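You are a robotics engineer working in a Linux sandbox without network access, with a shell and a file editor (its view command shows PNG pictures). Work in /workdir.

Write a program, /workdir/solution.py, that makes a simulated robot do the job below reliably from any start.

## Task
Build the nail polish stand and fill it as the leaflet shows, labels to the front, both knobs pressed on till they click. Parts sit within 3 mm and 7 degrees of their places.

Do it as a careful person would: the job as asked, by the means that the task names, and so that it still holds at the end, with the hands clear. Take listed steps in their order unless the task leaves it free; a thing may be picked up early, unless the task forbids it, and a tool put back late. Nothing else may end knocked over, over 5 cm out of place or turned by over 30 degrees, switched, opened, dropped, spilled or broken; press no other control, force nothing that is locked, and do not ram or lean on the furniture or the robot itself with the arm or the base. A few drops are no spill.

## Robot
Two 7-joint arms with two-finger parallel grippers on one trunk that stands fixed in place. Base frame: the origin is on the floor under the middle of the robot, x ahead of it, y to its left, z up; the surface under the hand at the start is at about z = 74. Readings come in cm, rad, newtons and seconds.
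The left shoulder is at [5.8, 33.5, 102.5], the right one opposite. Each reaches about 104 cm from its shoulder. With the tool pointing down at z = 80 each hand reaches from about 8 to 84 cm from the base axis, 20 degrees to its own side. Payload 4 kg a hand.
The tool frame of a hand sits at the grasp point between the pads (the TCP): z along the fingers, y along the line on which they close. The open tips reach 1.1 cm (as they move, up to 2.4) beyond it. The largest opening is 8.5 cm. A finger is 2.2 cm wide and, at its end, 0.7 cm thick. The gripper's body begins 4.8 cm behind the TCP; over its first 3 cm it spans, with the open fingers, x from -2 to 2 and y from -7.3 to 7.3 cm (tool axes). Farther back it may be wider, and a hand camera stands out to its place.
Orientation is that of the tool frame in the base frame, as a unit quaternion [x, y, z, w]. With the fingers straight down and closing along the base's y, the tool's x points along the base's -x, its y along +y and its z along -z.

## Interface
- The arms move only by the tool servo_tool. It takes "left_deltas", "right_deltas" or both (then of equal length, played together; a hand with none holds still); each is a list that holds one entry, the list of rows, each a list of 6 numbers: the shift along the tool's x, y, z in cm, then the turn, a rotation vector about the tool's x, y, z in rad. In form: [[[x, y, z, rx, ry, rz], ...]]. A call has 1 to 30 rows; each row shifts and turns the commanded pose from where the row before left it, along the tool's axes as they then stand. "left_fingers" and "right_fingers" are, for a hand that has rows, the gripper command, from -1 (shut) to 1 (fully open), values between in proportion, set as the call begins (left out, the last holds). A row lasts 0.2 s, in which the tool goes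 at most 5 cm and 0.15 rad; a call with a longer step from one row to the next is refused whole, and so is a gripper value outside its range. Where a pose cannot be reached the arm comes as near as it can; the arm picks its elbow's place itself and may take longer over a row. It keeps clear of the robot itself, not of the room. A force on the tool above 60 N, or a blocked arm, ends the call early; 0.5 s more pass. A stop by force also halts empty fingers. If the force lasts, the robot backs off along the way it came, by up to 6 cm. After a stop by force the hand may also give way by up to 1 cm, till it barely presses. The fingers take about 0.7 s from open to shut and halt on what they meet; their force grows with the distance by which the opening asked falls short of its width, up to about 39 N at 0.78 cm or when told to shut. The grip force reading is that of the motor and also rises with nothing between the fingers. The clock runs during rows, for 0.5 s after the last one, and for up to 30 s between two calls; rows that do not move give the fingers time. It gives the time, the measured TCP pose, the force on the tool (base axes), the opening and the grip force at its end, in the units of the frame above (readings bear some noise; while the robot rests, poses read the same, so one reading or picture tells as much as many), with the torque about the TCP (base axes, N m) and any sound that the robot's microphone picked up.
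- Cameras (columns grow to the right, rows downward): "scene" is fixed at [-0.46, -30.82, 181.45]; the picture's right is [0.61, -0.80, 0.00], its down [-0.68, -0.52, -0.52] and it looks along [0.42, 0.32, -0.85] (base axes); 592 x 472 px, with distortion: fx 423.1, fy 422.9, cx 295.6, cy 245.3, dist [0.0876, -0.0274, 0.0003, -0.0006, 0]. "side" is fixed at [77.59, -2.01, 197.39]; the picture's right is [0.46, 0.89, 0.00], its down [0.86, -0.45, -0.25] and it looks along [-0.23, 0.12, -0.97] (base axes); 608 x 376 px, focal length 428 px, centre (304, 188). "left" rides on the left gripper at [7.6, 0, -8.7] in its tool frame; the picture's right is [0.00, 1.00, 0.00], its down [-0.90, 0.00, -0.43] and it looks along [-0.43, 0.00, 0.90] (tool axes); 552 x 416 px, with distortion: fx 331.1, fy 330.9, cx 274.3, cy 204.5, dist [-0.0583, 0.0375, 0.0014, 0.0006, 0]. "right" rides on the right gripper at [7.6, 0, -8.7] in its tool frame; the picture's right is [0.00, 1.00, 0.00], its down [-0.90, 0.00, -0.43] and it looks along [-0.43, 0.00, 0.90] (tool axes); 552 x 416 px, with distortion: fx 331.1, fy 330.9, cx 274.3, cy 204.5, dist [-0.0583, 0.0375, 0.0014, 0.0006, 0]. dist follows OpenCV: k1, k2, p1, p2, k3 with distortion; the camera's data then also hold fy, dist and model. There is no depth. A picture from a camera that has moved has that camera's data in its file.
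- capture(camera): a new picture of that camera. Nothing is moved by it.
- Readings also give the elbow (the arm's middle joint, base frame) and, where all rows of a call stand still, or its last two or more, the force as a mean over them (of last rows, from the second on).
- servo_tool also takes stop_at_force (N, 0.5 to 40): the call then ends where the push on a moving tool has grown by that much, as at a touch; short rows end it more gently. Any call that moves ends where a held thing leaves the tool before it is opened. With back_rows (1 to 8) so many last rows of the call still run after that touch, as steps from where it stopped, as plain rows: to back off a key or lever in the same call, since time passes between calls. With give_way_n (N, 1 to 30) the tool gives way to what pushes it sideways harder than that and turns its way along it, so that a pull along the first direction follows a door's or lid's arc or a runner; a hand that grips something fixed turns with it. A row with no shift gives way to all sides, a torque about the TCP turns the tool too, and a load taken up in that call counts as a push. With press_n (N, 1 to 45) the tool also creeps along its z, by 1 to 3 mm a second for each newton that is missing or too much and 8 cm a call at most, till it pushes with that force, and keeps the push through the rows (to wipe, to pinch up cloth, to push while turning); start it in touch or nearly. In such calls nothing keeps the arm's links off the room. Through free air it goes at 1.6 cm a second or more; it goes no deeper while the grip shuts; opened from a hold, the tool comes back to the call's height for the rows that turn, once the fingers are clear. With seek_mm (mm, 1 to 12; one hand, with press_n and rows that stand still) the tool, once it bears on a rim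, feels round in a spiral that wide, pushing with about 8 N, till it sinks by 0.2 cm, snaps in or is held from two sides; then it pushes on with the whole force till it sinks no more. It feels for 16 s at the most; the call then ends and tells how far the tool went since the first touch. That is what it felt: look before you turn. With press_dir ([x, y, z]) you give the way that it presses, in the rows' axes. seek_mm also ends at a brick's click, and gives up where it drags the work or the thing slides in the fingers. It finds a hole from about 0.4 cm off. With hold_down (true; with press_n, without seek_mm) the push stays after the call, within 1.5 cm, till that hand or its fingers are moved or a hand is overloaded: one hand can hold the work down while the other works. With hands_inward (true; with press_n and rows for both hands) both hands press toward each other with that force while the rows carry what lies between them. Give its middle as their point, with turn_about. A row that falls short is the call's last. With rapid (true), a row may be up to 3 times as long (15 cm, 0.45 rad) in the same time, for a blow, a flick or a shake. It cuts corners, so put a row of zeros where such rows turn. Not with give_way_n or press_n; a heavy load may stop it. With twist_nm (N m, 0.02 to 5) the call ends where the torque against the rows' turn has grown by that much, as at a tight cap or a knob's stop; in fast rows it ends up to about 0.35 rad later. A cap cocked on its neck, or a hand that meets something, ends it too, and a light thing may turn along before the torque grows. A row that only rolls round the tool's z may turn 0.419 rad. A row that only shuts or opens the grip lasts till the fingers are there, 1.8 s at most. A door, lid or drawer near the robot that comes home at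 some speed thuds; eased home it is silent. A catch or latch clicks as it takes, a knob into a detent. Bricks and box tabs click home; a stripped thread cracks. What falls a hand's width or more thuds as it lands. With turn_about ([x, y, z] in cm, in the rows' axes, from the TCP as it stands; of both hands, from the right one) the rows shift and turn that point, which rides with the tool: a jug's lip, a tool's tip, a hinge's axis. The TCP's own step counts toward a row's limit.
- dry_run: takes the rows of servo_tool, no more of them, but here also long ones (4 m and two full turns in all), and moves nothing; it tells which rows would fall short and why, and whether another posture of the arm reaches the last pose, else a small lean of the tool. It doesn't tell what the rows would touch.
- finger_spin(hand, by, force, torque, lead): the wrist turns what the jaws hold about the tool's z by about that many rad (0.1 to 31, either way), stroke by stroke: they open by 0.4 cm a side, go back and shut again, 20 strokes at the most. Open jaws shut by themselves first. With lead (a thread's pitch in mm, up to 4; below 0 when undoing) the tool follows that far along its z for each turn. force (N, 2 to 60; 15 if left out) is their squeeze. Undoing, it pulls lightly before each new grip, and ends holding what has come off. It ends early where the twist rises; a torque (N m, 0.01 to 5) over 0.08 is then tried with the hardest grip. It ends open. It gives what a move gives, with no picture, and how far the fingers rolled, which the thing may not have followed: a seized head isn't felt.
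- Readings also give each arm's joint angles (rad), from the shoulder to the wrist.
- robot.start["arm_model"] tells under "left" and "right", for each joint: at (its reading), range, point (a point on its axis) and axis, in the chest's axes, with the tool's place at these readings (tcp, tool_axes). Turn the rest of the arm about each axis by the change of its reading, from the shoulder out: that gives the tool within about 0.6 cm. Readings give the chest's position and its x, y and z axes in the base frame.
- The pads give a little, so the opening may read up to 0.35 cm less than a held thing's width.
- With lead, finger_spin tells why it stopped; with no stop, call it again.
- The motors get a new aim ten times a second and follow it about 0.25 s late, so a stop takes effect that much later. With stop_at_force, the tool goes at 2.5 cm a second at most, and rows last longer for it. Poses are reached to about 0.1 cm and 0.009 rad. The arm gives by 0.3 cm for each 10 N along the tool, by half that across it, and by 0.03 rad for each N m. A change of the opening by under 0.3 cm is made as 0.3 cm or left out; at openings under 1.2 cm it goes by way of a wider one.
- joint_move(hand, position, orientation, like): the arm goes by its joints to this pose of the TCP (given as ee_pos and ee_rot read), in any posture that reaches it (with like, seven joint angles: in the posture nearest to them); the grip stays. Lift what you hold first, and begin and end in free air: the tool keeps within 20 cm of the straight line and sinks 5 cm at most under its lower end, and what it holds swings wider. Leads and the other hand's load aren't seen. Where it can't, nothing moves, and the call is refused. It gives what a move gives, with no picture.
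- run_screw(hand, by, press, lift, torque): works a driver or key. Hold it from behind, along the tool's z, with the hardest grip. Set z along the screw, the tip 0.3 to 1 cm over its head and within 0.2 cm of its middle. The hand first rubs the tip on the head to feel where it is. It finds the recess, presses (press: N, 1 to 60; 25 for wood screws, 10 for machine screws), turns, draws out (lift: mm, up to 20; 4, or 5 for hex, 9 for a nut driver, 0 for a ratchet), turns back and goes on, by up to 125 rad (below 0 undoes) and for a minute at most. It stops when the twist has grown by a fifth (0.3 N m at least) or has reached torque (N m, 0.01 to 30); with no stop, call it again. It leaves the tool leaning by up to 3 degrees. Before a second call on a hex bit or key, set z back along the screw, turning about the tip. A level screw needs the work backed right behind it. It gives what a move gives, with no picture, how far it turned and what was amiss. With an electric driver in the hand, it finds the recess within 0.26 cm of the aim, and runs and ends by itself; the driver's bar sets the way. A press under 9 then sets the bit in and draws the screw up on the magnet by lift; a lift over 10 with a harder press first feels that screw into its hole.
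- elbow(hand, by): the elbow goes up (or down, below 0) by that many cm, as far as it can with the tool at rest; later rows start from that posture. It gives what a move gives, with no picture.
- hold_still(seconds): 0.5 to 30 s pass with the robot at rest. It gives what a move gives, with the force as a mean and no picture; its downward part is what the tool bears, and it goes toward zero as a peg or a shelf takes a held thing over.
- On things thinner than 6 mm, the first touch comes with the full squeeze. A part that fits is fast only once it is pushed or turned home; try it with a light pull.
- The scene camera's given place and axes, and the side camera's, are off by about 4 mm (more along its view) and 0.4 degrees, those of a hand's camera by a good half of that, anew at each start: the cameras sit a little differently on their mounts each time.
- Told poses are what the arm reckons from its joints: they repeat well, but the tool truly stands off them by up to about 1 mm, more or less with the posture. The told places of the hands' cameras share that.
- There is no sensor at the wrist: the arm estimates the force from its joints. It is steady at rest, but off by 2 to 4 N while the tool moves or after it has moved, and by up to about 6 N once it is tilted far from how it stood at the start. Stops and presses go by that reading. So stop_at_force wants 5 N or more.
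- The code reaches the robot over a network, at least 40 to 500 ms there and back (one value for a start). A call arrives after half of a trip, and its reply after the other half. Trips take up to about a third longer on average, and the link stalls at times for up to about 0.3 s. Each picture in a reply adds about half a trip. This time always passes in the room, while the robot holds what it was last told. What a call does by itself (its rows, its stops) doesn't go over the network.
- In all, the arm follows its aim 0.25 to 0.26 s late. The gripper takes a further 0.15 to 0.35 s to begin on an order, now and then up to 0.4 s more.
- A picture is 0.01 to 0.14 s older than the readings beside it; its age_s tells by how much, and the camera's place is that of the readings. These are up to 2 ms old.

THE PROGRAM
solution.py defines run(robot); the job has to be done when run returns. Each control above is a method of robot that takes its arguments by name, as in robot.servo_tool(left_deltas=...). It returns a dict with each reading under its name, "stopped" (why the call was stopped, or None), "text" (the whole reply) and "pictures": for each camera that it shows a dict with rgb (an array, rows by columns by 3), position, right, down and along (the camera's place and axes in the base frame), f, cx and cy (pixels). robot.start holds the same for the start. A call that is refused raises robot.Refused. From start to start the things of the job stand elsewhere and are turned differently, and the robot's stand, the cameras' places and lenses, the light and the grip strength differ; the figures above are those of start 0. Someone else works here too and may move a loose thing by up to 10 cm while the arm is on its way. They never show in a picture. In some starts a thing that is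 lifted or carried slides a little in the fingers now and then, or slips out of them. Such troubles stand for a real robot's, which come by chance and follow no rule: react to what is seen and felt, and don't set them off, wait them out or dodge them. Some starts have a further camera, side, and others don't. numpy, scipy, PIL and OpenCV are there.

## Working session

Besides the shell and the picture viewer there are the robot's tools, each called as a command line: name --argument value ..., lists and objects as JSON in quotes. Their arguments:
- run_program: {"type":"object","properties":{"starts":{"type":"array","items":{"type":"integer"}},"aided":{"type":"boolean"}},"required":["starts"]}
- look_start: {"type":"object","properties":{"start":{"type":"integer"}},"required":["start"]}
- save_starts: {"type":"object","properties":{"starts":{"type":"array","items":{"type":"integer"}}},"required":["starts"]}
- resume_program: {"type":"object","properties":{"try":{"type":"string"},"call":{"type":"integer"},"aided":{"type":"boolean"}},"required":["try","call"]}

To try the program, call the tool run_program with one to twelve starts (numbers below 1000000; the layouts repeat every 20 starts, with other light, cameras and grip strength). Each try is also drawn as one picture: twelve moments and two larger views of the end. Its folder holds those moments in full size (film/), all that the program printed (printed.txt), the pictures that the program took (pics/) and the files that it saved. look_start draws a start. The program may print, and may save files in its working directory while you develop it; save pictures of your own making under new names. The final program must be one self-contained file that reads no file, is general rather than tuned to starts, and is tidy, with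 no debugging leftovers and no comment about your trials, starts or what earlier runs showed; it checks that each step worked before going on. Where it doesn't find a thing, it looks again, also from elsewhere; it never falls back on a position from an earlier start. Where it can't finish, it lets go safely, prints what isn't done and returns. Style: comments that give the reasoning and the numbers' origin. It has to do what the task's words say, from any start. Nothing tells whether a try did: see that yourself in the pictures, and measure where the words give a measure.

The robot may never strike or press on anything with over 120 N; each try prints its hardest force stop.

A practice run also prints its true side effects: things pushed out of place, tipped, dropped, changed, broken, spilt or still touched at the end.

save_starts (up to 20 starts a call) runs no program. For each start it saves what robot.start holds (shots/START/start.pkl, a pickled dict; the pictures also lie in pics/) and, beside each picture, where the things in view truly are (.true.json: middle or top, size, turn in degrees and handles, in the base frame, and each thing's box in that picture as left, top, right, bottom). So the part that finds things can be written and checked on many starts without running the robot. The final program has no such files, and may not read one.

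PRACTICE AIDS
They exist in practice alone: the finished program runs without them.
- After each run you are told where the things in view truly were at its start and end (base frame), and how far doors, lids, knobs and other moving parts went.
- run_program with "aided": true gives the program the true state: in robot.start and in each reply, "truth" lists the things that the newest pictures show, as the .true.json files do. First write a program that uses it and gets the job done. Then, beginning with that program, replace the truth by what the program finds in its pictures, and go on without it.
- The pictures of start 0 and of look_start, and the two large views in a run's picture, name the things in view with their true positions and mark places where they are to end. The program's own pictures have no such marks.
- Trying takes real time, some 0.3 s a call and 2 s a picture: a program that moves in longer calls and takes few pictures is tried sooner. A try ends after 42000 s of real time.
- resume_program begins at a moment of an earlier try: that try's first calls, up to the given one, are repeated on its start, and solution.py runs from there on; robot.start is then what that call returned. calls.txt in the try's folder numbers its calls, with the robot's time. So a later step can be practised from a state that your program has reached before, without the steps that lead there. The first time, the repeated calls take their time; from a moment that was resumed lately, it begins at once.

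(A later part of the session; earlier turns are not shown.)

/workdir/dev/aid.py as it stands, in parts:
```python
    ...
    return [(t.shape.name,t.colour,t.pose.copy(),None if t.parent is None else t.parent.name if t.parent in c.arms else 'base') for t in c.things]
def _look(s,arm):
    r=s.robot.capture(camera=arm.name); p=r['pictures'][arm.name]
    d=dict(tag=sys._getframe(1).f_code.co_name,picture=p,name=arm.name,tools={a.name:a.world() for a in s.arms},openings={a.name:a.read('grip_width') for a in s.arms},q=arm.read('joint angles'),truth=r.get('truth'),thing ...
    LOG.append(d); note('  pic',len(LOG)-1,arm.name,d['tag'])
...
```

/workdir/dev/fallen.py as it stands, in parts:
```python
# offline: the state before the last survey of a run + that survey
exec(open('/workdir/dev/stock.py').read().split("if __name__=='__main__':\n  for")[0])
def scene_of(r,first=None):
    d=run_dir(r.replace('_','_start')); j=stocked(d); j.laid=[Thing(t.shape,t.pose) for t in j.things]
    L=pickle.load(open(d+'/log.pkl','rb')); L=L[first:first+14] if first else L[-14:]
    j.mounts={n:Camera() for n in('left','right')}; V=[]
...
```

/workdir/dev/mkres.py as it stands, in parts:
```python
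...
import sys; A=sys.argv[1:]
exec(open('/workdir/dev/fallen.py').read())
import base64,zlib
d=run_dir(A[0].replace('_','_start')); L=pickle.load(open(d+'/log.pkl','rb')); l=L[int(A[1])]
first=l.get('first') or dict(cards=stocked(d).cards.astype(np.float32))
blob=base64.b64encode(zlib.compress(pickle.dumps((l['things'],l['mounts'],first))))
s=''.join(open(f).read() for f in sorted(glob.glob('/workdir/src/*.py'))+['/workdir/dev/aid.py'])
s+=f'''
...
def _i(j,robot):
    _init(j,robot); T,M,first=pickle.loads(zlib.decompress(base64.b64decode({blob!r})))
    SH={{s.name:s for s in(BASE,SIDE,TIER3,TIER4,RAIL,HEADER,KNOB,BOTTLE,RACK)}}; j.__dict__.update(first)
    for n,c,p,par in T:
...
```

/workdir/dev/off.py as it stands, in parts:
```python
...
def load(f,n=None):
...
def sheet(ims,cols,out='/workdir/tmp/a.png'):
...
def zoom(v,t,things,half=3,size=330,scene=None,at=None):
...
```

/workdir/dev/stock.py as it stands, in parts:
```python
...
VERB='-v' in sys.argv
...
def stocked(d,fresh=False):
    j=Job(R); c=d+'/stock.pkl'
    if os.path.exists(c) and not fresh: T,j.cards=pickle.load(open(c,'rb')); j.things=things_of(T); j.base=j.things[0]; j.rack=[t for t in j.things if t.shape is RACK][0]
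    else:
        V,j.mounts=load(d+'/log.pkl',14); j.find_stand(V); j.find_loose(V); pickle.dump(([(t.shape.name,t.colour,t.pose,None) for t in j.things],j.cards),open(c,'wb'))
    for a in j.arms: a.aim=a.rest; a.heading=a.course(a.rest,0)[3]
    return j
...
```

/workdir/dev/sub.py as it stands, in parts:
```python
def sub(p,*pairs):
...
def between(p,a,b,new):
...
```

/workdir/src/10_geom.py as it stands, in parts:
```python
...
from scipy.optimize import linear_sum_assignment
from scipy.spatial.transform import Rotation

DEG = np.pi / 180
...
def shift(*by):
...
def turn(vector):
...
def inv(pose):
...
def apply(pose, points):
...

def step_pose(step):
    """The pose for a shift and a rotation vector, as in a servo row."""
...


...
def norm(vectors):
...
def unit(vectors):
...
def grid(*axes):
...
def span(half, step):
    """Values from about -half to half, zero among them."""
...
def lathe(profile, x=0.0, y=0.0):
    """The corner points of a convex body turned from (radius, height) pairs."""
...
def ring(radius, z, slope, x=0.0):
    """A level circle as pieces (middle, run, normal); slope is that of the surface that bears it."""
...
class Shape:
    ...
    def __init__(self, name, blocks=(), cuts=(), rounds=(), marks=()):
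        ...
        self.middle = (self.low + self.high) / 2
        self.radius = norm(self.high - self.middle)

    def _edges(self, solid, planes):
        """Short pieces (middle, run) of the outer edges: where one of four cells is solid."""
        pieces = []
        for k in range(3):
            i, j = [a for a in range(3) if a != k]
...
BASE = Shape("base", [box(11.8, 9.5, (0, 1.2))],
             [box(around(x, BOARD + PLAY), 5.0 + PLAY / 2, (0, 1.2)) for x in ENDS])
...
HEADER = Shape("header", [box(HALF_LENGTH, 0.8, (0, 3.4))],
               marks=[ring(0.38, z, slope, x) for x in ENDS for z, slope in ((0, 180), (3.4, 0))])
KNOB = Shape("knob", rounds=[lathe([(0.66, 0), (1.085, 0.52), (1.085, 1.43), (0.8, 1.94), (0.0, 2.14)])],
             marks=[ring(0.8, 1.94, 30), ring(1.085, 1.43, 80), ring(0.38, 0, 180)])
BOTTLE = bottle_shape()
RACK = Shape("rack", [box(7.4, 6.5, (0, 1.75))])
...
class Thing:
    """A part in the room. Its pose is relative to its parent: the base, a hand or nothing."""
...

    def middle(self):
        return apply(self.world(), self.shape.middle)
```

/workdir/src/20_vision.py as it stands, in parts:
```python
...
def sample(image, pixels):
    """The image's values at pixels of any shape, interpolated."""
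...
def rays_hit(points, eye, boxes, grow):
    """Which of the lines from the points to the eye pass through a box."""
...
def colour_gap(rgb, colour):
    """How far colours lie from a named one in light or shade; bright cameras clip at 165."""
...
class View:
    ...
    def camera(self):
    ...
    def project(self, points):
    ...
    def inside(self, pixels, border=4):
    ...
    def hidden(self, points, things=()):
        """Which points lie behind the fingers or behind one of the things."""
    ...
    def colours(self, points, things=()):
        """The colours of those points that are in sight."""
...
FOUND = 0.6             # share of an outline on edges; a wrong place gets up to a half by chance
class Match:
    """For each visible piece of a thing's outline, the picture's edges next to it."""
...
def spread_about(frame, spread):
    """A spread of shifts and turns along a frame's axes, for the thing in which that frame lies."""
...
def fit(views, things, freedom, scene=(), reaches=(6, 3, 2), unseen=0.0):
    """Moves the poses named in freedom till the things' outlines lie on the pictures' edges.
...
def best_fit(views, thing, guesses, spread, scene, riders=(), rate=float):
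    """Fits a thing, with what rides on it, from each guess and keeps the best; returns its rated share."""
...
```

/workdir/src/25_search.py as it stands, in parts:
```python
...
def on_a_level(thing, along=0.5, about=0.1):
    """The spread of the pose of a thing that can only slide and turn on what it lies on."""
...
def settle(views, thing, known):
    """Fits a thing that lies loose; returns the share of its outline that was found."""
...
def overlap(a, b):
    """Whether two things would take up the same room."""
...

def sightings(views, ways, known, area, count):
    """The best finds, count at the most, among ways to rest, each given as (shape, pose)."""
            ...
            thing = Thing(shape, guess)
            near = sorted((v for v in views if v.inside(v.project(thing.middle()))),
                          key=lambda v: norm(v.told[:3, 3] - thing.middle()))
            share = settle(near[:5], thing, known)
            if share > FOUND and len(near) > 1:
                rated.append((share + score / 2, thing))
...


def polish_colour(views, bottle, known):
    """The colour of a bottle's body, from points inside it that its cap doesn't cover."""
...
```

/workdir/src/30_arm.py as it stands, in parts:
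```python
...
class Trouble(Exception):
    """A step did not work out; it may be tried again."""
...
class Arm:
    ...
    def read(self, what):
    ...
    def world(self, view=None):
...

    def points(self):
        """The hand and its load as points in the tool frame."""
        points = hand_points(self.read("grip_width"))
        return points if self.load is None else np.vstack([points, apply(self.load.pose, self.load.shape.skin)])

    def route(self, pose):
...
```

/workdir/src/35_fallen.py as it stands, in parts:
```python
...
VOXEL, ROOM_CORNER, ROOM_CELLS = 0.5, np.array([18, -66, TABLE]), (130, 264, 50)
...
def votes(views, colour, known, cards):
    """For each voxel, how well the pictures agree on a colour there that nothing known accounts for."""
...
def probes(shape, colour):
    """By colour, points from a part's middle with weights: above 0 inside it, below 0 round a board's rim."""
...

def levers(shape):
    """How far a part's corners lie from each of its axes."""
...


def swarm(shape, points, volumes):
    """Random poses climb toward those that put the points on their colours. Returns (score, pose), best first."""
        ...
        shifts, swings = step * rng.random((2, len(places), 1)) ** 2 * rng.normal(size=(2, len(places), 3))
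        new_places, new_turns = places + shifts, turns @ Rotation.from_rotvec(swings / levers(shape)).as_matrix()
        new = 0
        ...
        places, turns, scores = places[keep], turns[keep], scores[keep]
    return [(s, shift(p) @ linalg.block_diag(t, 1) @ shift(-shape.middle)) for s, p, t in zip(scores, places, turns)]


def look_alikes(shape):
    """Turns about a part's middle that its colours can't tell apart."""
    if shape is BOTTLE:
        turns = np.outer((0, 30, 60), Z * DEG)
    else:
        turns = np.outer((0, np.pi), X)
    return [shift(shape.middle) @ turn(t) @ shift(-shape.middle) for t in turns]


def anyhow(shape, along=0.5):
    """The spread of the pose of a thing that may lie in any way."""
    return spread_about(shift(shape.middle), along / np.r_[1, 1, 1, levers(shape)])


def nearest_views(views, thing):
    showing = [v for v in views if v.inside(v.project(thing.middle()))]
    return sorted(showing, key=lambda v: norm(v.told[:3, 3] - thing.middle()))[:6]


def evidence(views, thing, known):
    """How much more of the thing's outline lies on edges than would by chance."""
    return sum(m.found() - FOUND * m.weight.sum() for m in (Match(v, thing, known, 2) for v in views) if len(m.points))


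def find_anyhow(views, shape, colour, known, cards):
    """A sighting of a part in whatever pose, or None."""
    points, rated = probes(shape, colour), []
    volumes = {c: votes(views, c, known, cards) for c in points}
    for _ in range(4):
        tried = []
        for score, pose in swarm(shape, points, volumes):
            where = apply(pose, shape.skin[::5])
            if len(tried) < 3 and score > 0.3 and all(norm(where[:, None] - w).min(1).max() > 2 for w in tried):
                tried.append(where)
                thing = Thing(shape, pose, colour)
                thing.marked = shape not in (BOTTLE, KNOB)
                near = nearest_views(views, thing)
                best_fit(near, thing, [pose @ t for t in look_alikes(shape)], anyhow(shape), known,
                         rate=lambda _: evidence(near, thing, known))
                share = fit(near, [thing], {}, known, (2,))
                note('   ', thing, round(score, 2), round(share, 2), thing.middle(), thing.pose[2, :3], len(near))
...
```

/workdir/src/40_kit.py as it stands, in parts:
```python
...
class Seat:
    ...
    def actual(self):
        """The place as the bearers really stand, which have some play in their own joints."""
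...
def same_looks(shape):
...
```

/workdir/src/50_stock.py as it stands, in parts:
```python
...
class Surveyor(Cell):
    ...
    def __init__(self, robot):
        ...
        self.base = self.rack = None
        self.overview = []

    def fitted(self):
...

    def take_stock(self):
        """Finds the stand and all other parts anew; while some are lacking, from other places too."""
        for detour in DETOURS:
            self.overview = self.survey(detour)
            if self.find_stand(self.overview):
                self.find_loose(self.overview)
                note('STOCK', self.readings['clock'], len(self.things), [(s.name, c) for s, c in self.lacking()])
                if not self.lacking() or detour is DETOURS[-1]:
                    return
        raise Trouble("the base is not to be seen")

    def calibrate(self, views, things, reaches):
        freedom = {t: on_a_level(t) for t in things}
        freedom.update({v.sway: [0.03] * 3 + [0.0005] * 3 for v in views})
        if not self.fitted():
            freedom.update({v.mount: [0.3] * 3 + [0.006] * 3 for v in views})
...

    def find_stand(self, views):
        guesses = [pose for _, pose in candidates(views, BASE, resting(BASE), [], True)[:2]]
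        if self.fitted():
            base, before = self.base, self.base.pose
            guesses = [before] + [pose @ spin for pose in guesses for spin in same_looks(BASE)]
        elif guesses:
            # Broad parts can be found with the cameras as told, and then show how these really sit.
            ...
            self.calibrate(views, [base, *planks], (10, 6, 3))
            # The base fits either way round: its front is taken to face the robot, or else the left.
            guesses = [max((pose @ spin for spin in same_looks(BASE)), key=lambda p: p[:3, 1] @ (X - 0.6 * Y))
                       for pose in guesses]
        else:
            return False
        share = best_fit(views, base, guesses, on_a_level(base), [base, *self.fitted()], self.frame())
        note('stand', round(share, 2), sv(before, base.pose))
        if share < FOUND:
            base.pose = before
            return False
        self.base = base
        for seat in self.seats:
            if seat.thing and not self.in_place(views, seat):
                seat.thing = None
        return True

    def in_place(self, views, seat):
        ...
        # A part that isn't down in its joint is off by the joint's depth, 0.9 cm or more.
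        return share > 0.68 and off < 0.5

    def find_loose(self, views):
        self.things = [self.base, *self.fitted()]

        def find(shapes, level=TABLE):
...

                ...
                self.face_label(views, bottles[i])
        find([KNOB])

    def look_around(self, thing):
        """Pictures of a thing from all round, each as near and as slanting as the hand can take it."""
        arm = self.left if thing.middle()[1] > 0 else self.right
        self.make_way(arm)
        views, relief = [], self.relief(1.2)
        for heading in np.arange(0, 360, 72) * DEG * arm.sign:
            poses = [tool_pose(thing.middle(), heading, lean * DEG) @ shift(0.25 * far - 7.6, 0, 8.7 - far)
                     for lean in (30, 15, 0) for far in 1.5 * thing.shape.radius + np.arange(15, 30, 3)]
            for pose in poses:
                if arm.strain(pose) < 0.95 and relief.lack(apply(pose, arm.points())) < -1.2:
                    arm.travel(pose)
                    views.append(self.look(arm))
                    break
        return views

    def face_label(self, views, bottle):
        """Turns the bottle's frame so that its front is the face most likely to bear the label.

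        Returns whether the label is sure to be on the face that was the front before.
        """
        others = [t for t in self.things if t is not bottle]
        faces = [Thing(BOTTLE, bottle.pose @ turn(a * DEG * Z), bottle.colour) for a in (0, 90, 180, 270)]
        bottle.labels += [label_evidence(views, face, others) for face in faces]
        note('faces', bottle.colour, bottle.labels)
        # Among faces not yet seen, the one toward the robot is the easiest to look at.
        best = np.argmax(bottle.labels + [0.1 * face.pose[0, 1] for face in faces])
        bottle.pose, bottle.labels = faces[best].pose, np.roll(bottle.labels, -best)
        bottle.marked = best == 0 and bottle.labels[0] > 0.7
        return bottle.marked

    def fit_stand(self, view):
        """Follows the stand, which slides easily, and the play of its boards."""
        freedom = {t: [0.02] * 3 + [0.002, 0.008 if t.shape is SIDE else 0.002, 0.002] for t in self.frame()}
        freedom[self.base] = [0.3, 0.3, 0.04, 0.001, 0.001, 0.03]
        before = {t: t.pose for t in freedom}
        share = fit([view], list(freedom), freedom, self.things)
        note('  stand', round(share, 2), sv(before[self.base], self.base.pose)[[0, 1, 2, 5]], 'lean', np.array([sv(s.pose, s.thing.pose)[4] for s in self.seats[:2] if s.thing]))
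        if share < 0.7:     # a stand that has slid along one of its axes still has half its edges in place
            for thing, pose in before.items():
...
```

View /workdir/tmp/a.png

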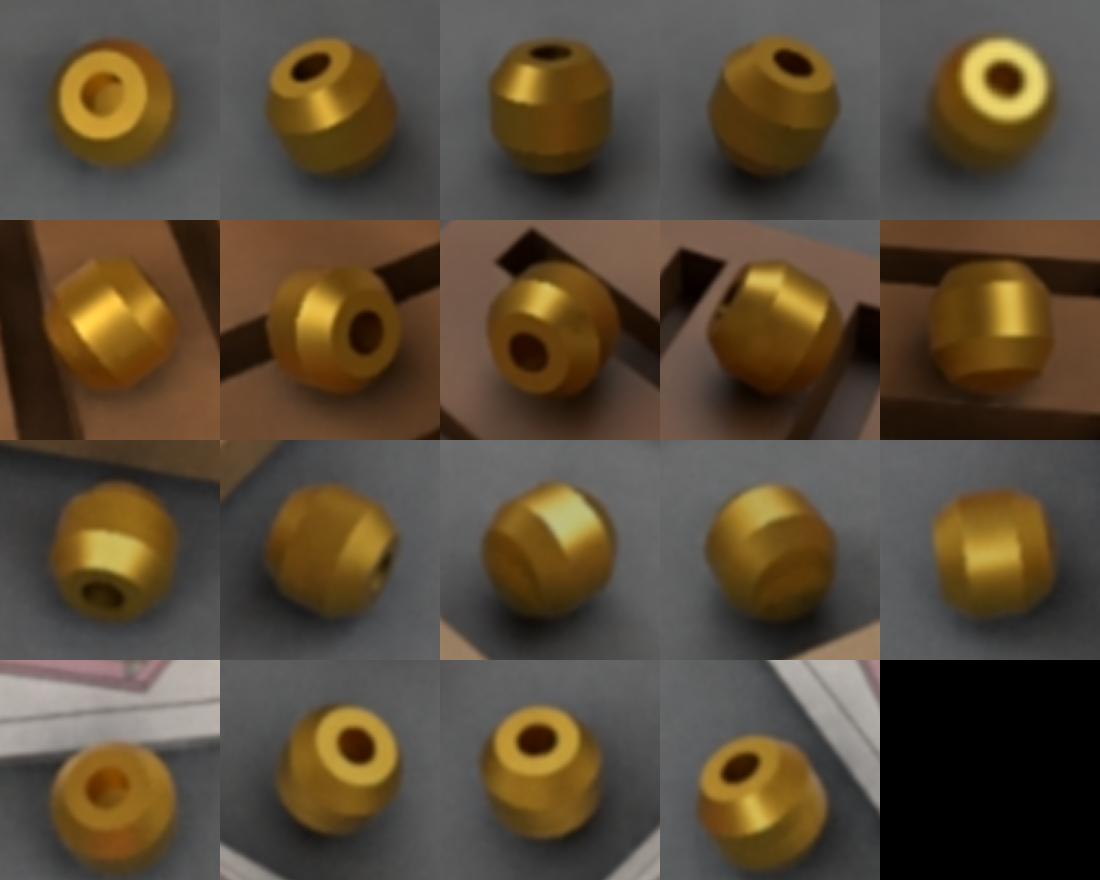

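```bash
cd /workdir && cat > tmp/t6.py <<'E'
exec(open('/workdir/tmp/t5.py').read().split("if __name__=='__main__':\n  ims")[0])
ims=[]
def darkness(views,knob,known):
    out=0
    P=lathe([(0.18,0),(0.53,0)])[::4]
    for v in views:
        facing=-unit(v.camera()[:3,3]-knob.world(v)[:3,3])@knob.world(v)[:3,2]
        c=v.colours(apply(knob.world(v),P),known)
        if facing>.3 and len(c)==16: out+=facing*(np.log(c[8:,0].min()/c[:8,0].mean())-.1)
    return out
for r in sys.argv[1:]:
    for t,vs,T in arounds(r):
        if t.shape is not KNOB: continue
        O=[u for u in T if u is not t and u.shape is not RACK]; t0=time.time()
        t.marked=False; fit(vs,[t],{t:anyhow(KNOB)},O,(14,9,5)); t.marked=True
        c=t.middle(); res=[]
        for tilt in range(0,181,30):
            for a in np.linspace(0,360,int(10*np.sin(tilt*DEG))+1,endpoint=False):
                t.pose=shift(c)@turn(a*DEG*Z)@turn(tilt*DEG*X)@shift(-KNOB.middle)
                sh=fit(vs,[t],{t:anyhow(KNOB,.3)},O,(5,3,2))
                res.append((evidence(vs,t,O),sh,darkness(vs,t,O),t.pose))
        res.sort(key=lambda r:-r[0]); seen=[]; print(r,len(res),round(time.time()-t0))
        for e,sh,dk,p in res:
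            if len(seen)<3 and all(p[:3,2]@s<.9 for s in seen): seen.append(p[:3,2]); print('  ',round(e),round(sh,2),round(dk,2),p[:3,2],apply(p,KNOB.middle))
        t.pose=res[0][3]; ims+=[zoom(v,t,[t],2,200) for v in vs]+[np.zeros((9,9,3),np.uint8)]*(5-len(vs))
sheet(ims,5)
E
python3 tmp/t6.py 020_68 021_78
```

```text
020_68 41 2
   35 0.86 2.64 [ 0.297 -0.180 -0.938] [ 38.528  15.864  75.063]
   32 0.82 0 [-0.346  0.218  0.913] [ 38.501  15.871  75.205]
   7 0.65 -0.19 [ 0.996  0.083  0.026] [ 38.558  15.897  75.129]
020_68 41 3
   30 0.79 1.22 [-0.375  0.802 -0.466] [ 51.615  25.637  76.905]
   30 0.77 0 [ 0.397 -0.815  0.422] [ 51.671  25.519  76.982]
   1 0.59 -0.95 [-0.462 -0.747 -0.479] [ 51.616  25.520  76.955]
021_78 41 3
   58 0.91 0.17 [ 0.979 -0.192  0.073] [ 51.127 -16.427  75.061]
   36 0.82 -0.79 [-0.967  0.193 -0.167] [ 51.014 -16.405  75.051]
   5 0.62 -1.33 [ 0.149  0.030 -0.988] [ 51.098 -16.403  74.932]
021_78 41 2
   -22 0.42 -1.7 [ 0.318  0.847 -0.426] [64.877 -2.311 75.981]
   -26 0.41 -1.01 [ 0.580 -0.680 -0.448] [64.957 -2.423 75.966]
   -26 0.39 0 [-0.048 -0.999  0.009] [64.859 -2.467 76.004]
```

View /workdir/tmp/a.png

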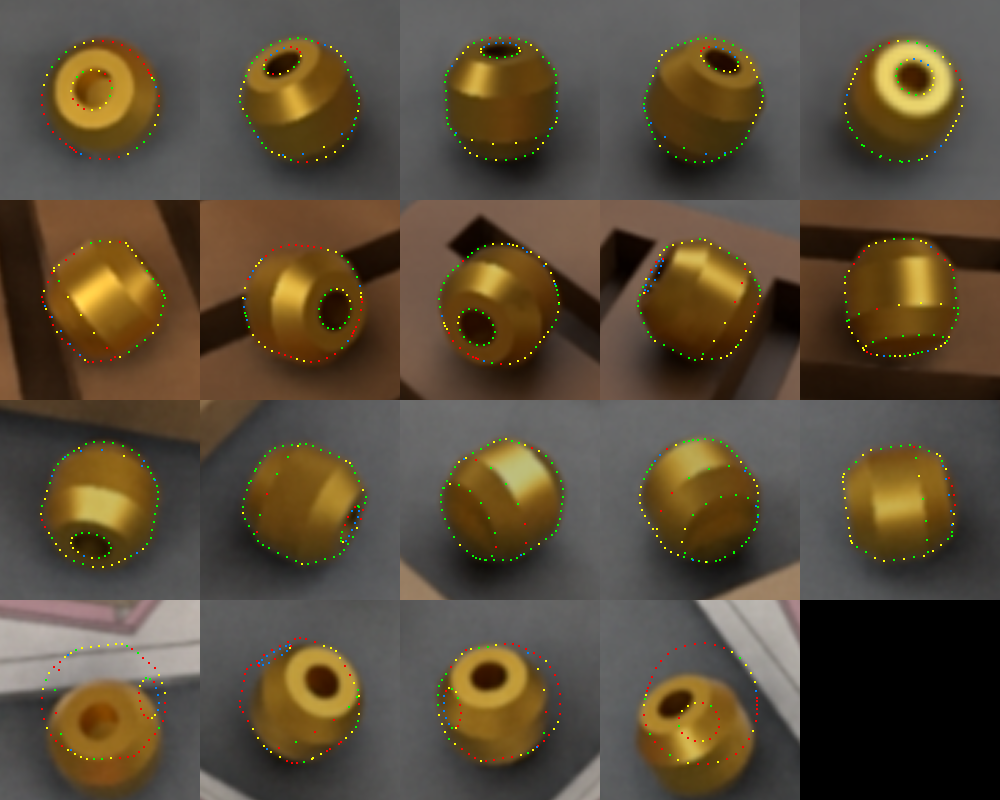

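```bash
cd /workdir && cp -r src src_021 && cat > tmp/ed.py <<'E'
import sys; sys.path.insert(0,'/workdir/dev')
from sub import *
sub('src/10_geom.py',("ring(0.38, 0, 180)])\nBOTTLE","ring(0.66, 0, 180), ring(0.38, 0, 180)])\nBOTTLE"),
('''        self.radius = norm(self.high - self.middle)
''','''        self.radius = norm(self.high - self.middle)
        self.levers = np.sqrt(self.radius ** 2 - (self.high - self.middle) ** 2)    # from each axis to the corners

    def turned(self, vector):
        return shift(self.middle) @ turn(vector) @ shift(-self.middle)
'''),
('''    def middle(self):
''','''    def points(self):
        return apply(self.world(), self.shape.skin)

    def middle(self):
'''),
('''def step_pose(''','''def pose_of(place, axes):
    return shift(place) @ linalg.block_diag(axes, 1)


def step_pose('''))
p='src/35_fallen.py'
between(p,'def levers','def swarm','')
sub(p,('levers(shape)).as','shape.levers).as'),("shift(p) @ linalg.block_diag(t, 1)","pose_of(p, t)"))
between(p,'def look_alikes',None,'''def look_alikes(shape):
    """Turns of a part that its colours can't tell apart."""
    if shape is KNOB:
        return [shape.turned(apply(turn(a * Z), tilt * X)) for tilt in np.linspace(0, np.pi, 7)
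                for a in np.linspace(0, 2 * np.pi, int(10 * np.sin(tilt)) + 1, endpoint=False)]
    return [shape.turned(t * DEG) for t in (np.outer((0, 30, 60), Z) if shape is BOTTLE else np.outer((0, 180), X))]


def anyhow(shape, along=0.5):
    """The spread of the pose of a thing that may lie in any way."""
    return spread_about(shift(shape.middle), along / np.r_[1, 1, 1, shape.levers])


def edge_evidence(views, thing, known):
    """How much more of the thing's outline lies on edges than would by chance."""
    matches = [Match(view, thing, known, 2) for view in views]
    return sum(m.found() - FOUND * m.weight.sum() for m in matches if len(m.points))


def hole_evidence(views, knob, known):
    """Above 0 where the pictures show a dark hole in the knob's underside, below 0 where they show none."""
    pose, evidence = knob.world(), 0.0
    for view in views:
        facing = unit(pose[:3, 3] - view.camera()[:3, 3]) @ pose[:3, 2]
        reds = view.colours(apply(pose, lathe([(0.18, 0), (0.52, 0)])[::4]), known)[:, 0] + 1
        if facing > 0.3 and len(reds) == 16:
            evidence += facing * (np.log(np.median(reds[8:]) / reds[:8].mean()) - 0.2)
    return evidence


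def lettering(views, header):
    """Light and dark along the header's faces, which bear the same word, as a unit vector."""
    points = grid(span(7.5, 0.15), [HEADER.low[1]], np.arange(0.6, 2.9, 0.2))
    total = np.zeros(len(points))
    for view, spin in itertools.product(views, (0, np.pi)):
        face = apply(header.world() @ turn(spin * Z), points)
        sight, pixels = view.camera()[:3, 3] - face, view.project(face)
        sharpness = np.maximum(sight @ header.world()[:3, 1] * -np.cos(spin), 0) / norm(sight) ** 2
        weights = sharpness ** 2 * view.inside(pixels) * ~view.hidden(face) + 1e-12
        greens = np.log(sample(view.rgb, pixels)[:, 1] + 10)
        total += weights * (greens - np.average(greens, weights=weights))
    return unit(total)
''')
sub('src/25_search.py',('''            near = sorted((v for v in views if v.inside(v.project(thing.middle()))),
                          key=lambda v: norm(v.told[:3, 3] - thing.middle()))
            share = settle(near[:5], thing, known)
''','''            near = nearest_views(views, thing)
            share = settle(near, thing, known)
'''),('''def sightings(''','''def nearest_views(views, thing):
    showing = [v for v in views if v.inside(v.project(thing.middle()))]
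    return sorted(showing, key=lambda v: norm(v.told[:3, 3] - thing.middle()))[:6]


def sightings('''))
p='src/50_stock.py'
sub(p,("        self.overview = []\n","        self.lettering = None       # the header's, as it stood at first\n        self.laid_out = None        # the outline of where the kit lay at first, which is sure to be table\n"))
between(p,'    def take_stock','    def calibrate','''    def take_stock(self):
        """Finds the stand and all other parts anew; while some are lacking, from other places too."""
        views = []
        for detour in DETOURS:
            views = self.survey(detour) + views
            if self.find_stand(views):
                if self.rack is None and not self.fitted():
                    self.find_laid_out(views)
                self.find_strays(views)
                note('STOCK', self.readings['clock'], len(self.things), [(s.name, c) for s, c in self.lacking()])
                if not self.lacking() or detour is DETOURS[-1]:
                    return
        raise Trouble("the base is not to be seen")

''')
sub(p,("        if self.fitted():\n            base, before","        if self.base:\n            base, before"),
('''            guesses = [before] + [pose @ spin for pose in guesses for spin in same_looks(BASE)]
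''',''),
('''            # The base fits either way round: its front is taken to face the robot, or else the left.
            guesses = [max((pose @ spin for spin in same_looks(BASE)), key=lambda p: p[:3, 1] @ (X - 0.6 * Y))
                       for pose in guesses]
        else:
            return False
''','''        else:
            return False
        # The bare base fits either way round: its front is taken to face the robot, or else the left.
        guesses = [pose @ spin for pose in (before, *guesses) for spin in same_looks(BASE)
                   if self.fitted() or (pose @ spin)[:3, 1] @ (X - 0.6 * Y) > 0]
'''),
('''        for seat in self.seats:
            if seat.thing and not self.in_place(views, seat):
                seat.thing = None
        return True
''','''        return True
'''),
("        return share > 0.68 and off < 0.5\n","        return share > 0.68 and off < 0.5 or seat.shape is KNOB     # a knob that has clicked is fast\n"),
('''    def find_loose(self, views):
        self.things = [self.base, *self.fitted()]
''','''    def find_laid_out(self, views):
        """Finds the parts as the kit is laid out: all upright, the white boards in their rack."""
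        self.things = [self.base]
'''),
('''        find([KNOB])
''','''        find([KNOB])
        self.laid_out = Delaunay(np.vstack([t.points()[:, :2] for t in self.things]))
        if boards and boards[0].shape is HEADER:
            self.lettering = lettering(views, boards[0])

    def find_strays(self, views):
        """Finds the parts that are not where they were last known to be."""
        strays = self.find_lacking(views)
        # Only now is it known what these hide of the others.
        for seat in self.seats:
            if seat.thing and not self.in_place(views, seat):
                self.things.remove(seat.thing)
                seat.thing = None
        for thing in [t for t in self.loose() if t not in strays]:
            if noted('  still', fit(nearest_views(views, thing), [thing], {thing: on_a_level(thing)}, self.things, unseen=1.0)) < 0.68:
                self.things.remove(thing)
        for thing in strays + self.find_lacking(views):
            self.examine(thing)

    def find_lacking(self, views):
        found = []
        for shape, colour in sorted(self.lacking(), key=lambda part: -part[0].radius):
            found += self.find_anyhow(views, shape, colour)
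        return found

    def evidence(self, views, thing):
        """Rates poses that look much alike."""
        evidence = edge_evidence(views, thing, self.things)
        if thing.shape is KNOB:
            evidence += 15 * hole_evidence(views, thing, self.things)
        if thing.shape is HEADER and self.lettering is not None:
            evidence += 50 * noted('      letters', lettering(views, thing) @ self.lettering)
        return evidence

    def find_anyhow(self, views, shape, colour):
        """Seeks a part in whatever pose; returns it in a list, which is empty if it isn't found."""
        points, rated = probes(shape, colour), []
        volumes = {c: votes(views, c, self.things, self.cards) for c in points}
        for _ in range(4):
            tried = []
            for score, pose in swarm(shape, points, volumes):
                thing = Thing(shape, pose, colour)
                where, near = thing.points()[::5], nearest_views(views, thing)
                if len(tried) < 3 and score > 0.3 and all(norm(where[:, None] - w).min(1).max() > 2 for w in tried):
                    tried.append(where)
                    best_fit(near, thing, [pose @ t for t in look_alikes(shape)], anyhow(shape), self.things,
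                             rate=lambda _: self.evidence(near, thing))
                    share = fit(near, [thing], {}, self.things, (2,))
                    note('   ', thing, round(score, 2), round(share, 2), thing.middle(), thing.pose[2, :3], len(near))
                    if not any(overlap(thing, t) for t in self.things if t.shape is not RACK):
                        rated.append((2.6 * score if shape is KNOB else share + score, thing))
            # True poses come to 1.4 or more, a bottle's cap with the body on a wrong side to 1.25.
            rating, thing = max(rated, key=lambda r: r[0], default=(0, None))
            if rating > 1.33:
                self.things.append(thing)
                return [thing]
            if not tried:
                break
            for cell in ((tried[0] - ROOM_CORNER) / VOXEL).round().astype(int):
                volumes[PAINT[shape]][tuple(slice(max(c - 3, 0), max(c + 4, 0)) for c in cell)] = 0
        return []

    def examine(self, stray):
        """Finds a stray part again from near by, with its colour and which way round it lies."""
        note('AROUND', stray, stray.middle())
        views = self.look_around(stray)
        self.things.remove(stray)
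        names = [colour for _, colour in self.lacking() if colour]
        for thing in self.find_anyhow(views, stray.shape, stray.colour):
            tilt = np.cross(Z, thing.pose[2, :3])
            if thing.pose[2, 2] > 0 and norm(tilt * thing.shape.levers) < 0.3:      # within the fit's error
                thing.pose = thing.pose @ thing.shape.turned(tilt)
            if thing.shape is BOTTLE:
                polish = polish_colour(views, thing, self.things)
                thing.colour = min(names, key=lambda name: colour_gap(polish, name))
                note('  polish', polish, [(n, int(colour_gap(polish, n))) for n in names])
                self.face_label(views, thing)
            note('FALLEN', thing, thing.middle(), thing.pose[2, :3])
            self.claim_seat(thing)

    def claim_seat(self, thing):
        """Counts a part as fitted if it has dropped into its own place."""
        for seat, spin in itertools.product(self.seats, same_looks(thing.shape)):
            if (seat.thing, thing.parent, seat.shape, seat.colour) == (None, None, thing.shape, thing.colour):
                off = norm(apply(self.base.world() @ seat.pose @ spin, seat.shape.skin) - thing.points())
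                if off.max() < 0.4 and seat.shape is not KNOB and all(s.thing for s in seat.bearers):
                    seat.thing, thing.pose, thing.parent = thing, seat.actual(), self.base
'''))
sub('src/10_geom.py',("from scipy.spatial.transform","from scipy.spatial import Delaunay\nfrom scipy.spatial.transform"))
sub('dev/stock.py',("j.find_loose(V)","j.find_laid_out(V)"),("T,j.cards=pickle","T,j.cards,j.lettering=pickle"),("],j.cards),open","],j.cards,j.lettering),open"),
 ("    for a in j.arms: a.aim","    j.laid_out=Delaunay(np.vstack([t.points()[:,:2] for t in j.things]))\n    for a in j.arms: a.aim"))
sub('dev/mkres.py',("first=l.get('first') or dict(cards=stocked(d).cards.astype(np.float32))","""try: first=pickle.load(open(d+'/first.pkl','rb'))
except FileNotFoundError: j=stocked(d); first=dict(cards=j.cards.astype(np.float32),lettering=j.lettering,laid_out=j.laid_out.points[np.unique(j.laid_out.convex_hull)])"""),
 ("j.__dict__.update(first)","j.__dict__.update(first); j.laid_out=Delaunay(j.laid_out)"))
sub('dev/aid.py',("def _look(s,arm):\n","def _look(s,arm):\n    if s.laid_out is not None and not TAG[0]: TAG[0]='x'; pickle.dump(dict(cards=s.cards.astype(np.float32),lettering=s.lettering,laid_out=s.laid_out.points[np.unique(s.laid_out.convex_hull)]),open('first.pkl','wb'))\n"))
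E
python3 tmp/ed.py; rm runs/*/stock.pkl
cat > tmp/t3.py <<'E'
exec(open('/workdir/dev/fallen.py').read())
ims=[]
def note(*a):
    if VERB or str(a[0]).split()[:1] in(['FALLEN'],['polish']): print(*a,flush=True)
def noted(t,x):
    if 'letters' in t or x<.8: print(t,round(x,2),end='')
    return x
for a in [x for x in sys.argv[1:] if x[0]!='-']:
    r,*f=a.split(':'); j,V=scene_of(r,*map(int,f)); t0=time.time()
    j.look_around=lambda t:nearest_views(V,t)
    print(r,j.find_stand(V)); j.find_strays(V); print([(s.name,c) for s,c in j.lacking()],round(time.time()-t0))
E
(python3 tmp/t3.py 018_56 > tmp/o1.txt 2>&1 &) ; timeout 570 python3 tmp/t3.py 018_68; cat tmp/o1.txt
```

```text
018_68 True
      letters 0.86      letters 0.35      letters 0.35      letters 0.86      letters 0.35      letters 0.86      letters 0.86      letters 0.35      letters 0.35      letters 0.86      letters 0.54      letters 0.27FALLEN header [ 49.628  41.840  74.660] [ 0.001  1.000  0.010]
  polish [ 95.629  96.268  97.535] [('grey', 6), ('orange', 87), ('yellow', 71)]
FALLEN grey bottle [ 37.183 -17.147  75.068] [ 0.981 -0.140  0.131]
  polish [ 139.830  133.283  124.398] [('black', 159), ('orange', 107), ('yellow', 84)]
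FALLEN yellow bottle [ 49.181 -11.757  75.346] [-0.066 -0.998  0.011]
  polish [  79.483   96.509  137.926] [('black', 118), ('blue', 31), ('orange', 128)]
FALLEN blue bottle [40.125 -8.843 75.426] [-1.000  0.019 -0.014]
  polish [ 172.365  101.067  119.822] [('black', 159), ('purple', 88), ('pink', 5), ('orange', 90)]
FALLEN pink bottle [43.017 -8.300 77.191] [ 0.825  0.014  0.565]
  polish [ 168.453   80.109   81.881] [('black', 136), ('purple', 87), ('red', 70), ('orange', 50)]
FALLEN orange bottle [ 31.324 -10.695  75.306] [-0.995 -0.088  0.036]
FALLEN knob [ 38.526  15.856  74.973] [ 0.058  0.306 -0.950]
FALLEN knob [ 51.619  25.556  76.845] [-0.784  0.334 -0.523]
[('bottle', 'black'), ('bottle', 'purple'), ('bottle', 'red')] 398
018_56 True
      letters 0.43      letters 0.85      letters 0.85      letters 0.43      letters 0.02      letters 0.29  still 0.24      letters 0.43      letters 0.85      letters 0.85      letters 0.43      letters 0.43      letters 0.85FALLEN header [ 50.923  21.861  74.776] [ 0.000  1.000 -0.002]
  polish [ 84.530  82.838  82.226] [('grey', 3), ('black', 73), ('yellow', 62)]
FALLEN grey bottle [ 29.300  10.237  75.345] [ 0.988  0.135  0.072]
  polish [  42.011   67.268  122.296] [('black', 85), ('blue', 8), ('yellow', 121)]
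FALLEN blue bottle [ 57.080   8.360  85.612] [ 0.000  0.000  1.000]
  polish [  91.664   52.949  118.895] [('black', 93), ('purple', 6), ('yellow', 102)]
FALLEN purple bottle [ 48.043  14.262  80.086] [-0.020  1.000 -0.005]
  polish [ 164.191  117.428  114.263] [('black', 162), ('red', 115), ('yellow', 75)]
FALLEN yellow bottle [ 40.177 -13.358  75.327] [-0.025 -1.000 -0.003]
  polish [ 181.880  145.924  128.374] [('black', 184), ('red', 145), ('orange', 114)]
FALLEN orange bottle [ 50.057 -35.443  75.383] [-0.032 -0.999 -0.007]
FALLEN knob [ 42.572   9.438  75.091] [-0.234 -0.972 -0.039]
  polish [ 194.627  119.065  141.638] [('black', 178), ('pink', 14), ('red', 136)]
FALLEN pink bottle [33.703 -9.830 75.299] [-0.023  1.000  0.006]
[('bottle', 'black'), ('bottle', 'red'), ('knob', None)] 351
```

```bash
cd /workdir && cat > tmp/t7.py <<'E'
exec(open('/workdir/dev/fallen.py').read())
D=[]
def raw(views,b,known):
    points, colours = grid(span(0.7, 0.35), span(0.7, 0.35), (0.6,1.0, 2.0, 2.6, 3.2)), []
    for view in views:
        eye = apply(inv(b.world(view)), view.camera()[:3, 3])
        free = points[~rays_hit(points, eye, BOTTLE.boxes[1:], 0.1)]
        colours.append(view.colours(apply(b.world(view), free), [t for t in known if t is not b]))
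    return np.vstack(colours)
for d in sorted(glob.glob('runs/01[1-8]*')):
    if '015' in d or '017' in d: continue
    j=stocked(d); V,M=load(d+'/log.pkl',14); j.mounts=M; j.calibrate(V,j.things[:8],(6,3,2))
    print(d,len(j.things),end=' ',flush=True)
    for b in j.things:
        if b.colour: D.append((d,b.colour,raw(nearest_views(V,b),b,j.things)))
F={'018_56':dict(blue=(57.1,8.4,85.6),purple=(48,14.3,80.1),pink=(33.7,-9.8,75.3),red=(40.2,-13.3,75.3),orange=(50.1,-35.4,75.3),yellow=(40.9,6.4,75.6),grey=(42.3,-3.1,75.3),black=(29.3,10.2,75.3)),
'018_68':dict(grey=(37.2,-17.1,75.3),black=(49.2,-11.8,75.3),blue=(40.1,-8.8,75.3),pink=(43.1,-8.3,77.1),red=(31.3,-10.7,75.3),orange=(41.4,-20.2,75.3),purple=(39.5,-13.8,75.3))}
for r,B in F.items():
    j,V=scene_of(r)
    for c,m in B.items():
        t=Thing(BOTTLE,shift(m)@shift(-BOTTLE.middle),c); n=nearest_views(V,t)
        G=[t.pose]+[shift(m)@turn(a*DEG*Z)@turn(90*DEG*X)@shift(-BOTTLE.middle) for a in range(0,360,20)]
        print(c,round(best_fit(n,t,G,anyhow(BOTTLE),j.things),2),end=' '); D.append(('F'+r,c,raw(n,t,j.things)))
pickle.dump(D,open('tmp/polish.pkl','wb'))
E
timeout 580 python3 tmp/t7.py
```

```text
runs/011_start0 21 runs/012_start21 21 runs/012_start22 21 runs/012_start23 21 runs/012_start26 21 runs/013_start29 21 runs/013_start30 21 runs/013_start32 21 runs/013_start34 21 runs/013_start36 21 runs/013_start37 21 runs/013_start39 21 runs/014_start0 21 runs/014_start41 21 
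```

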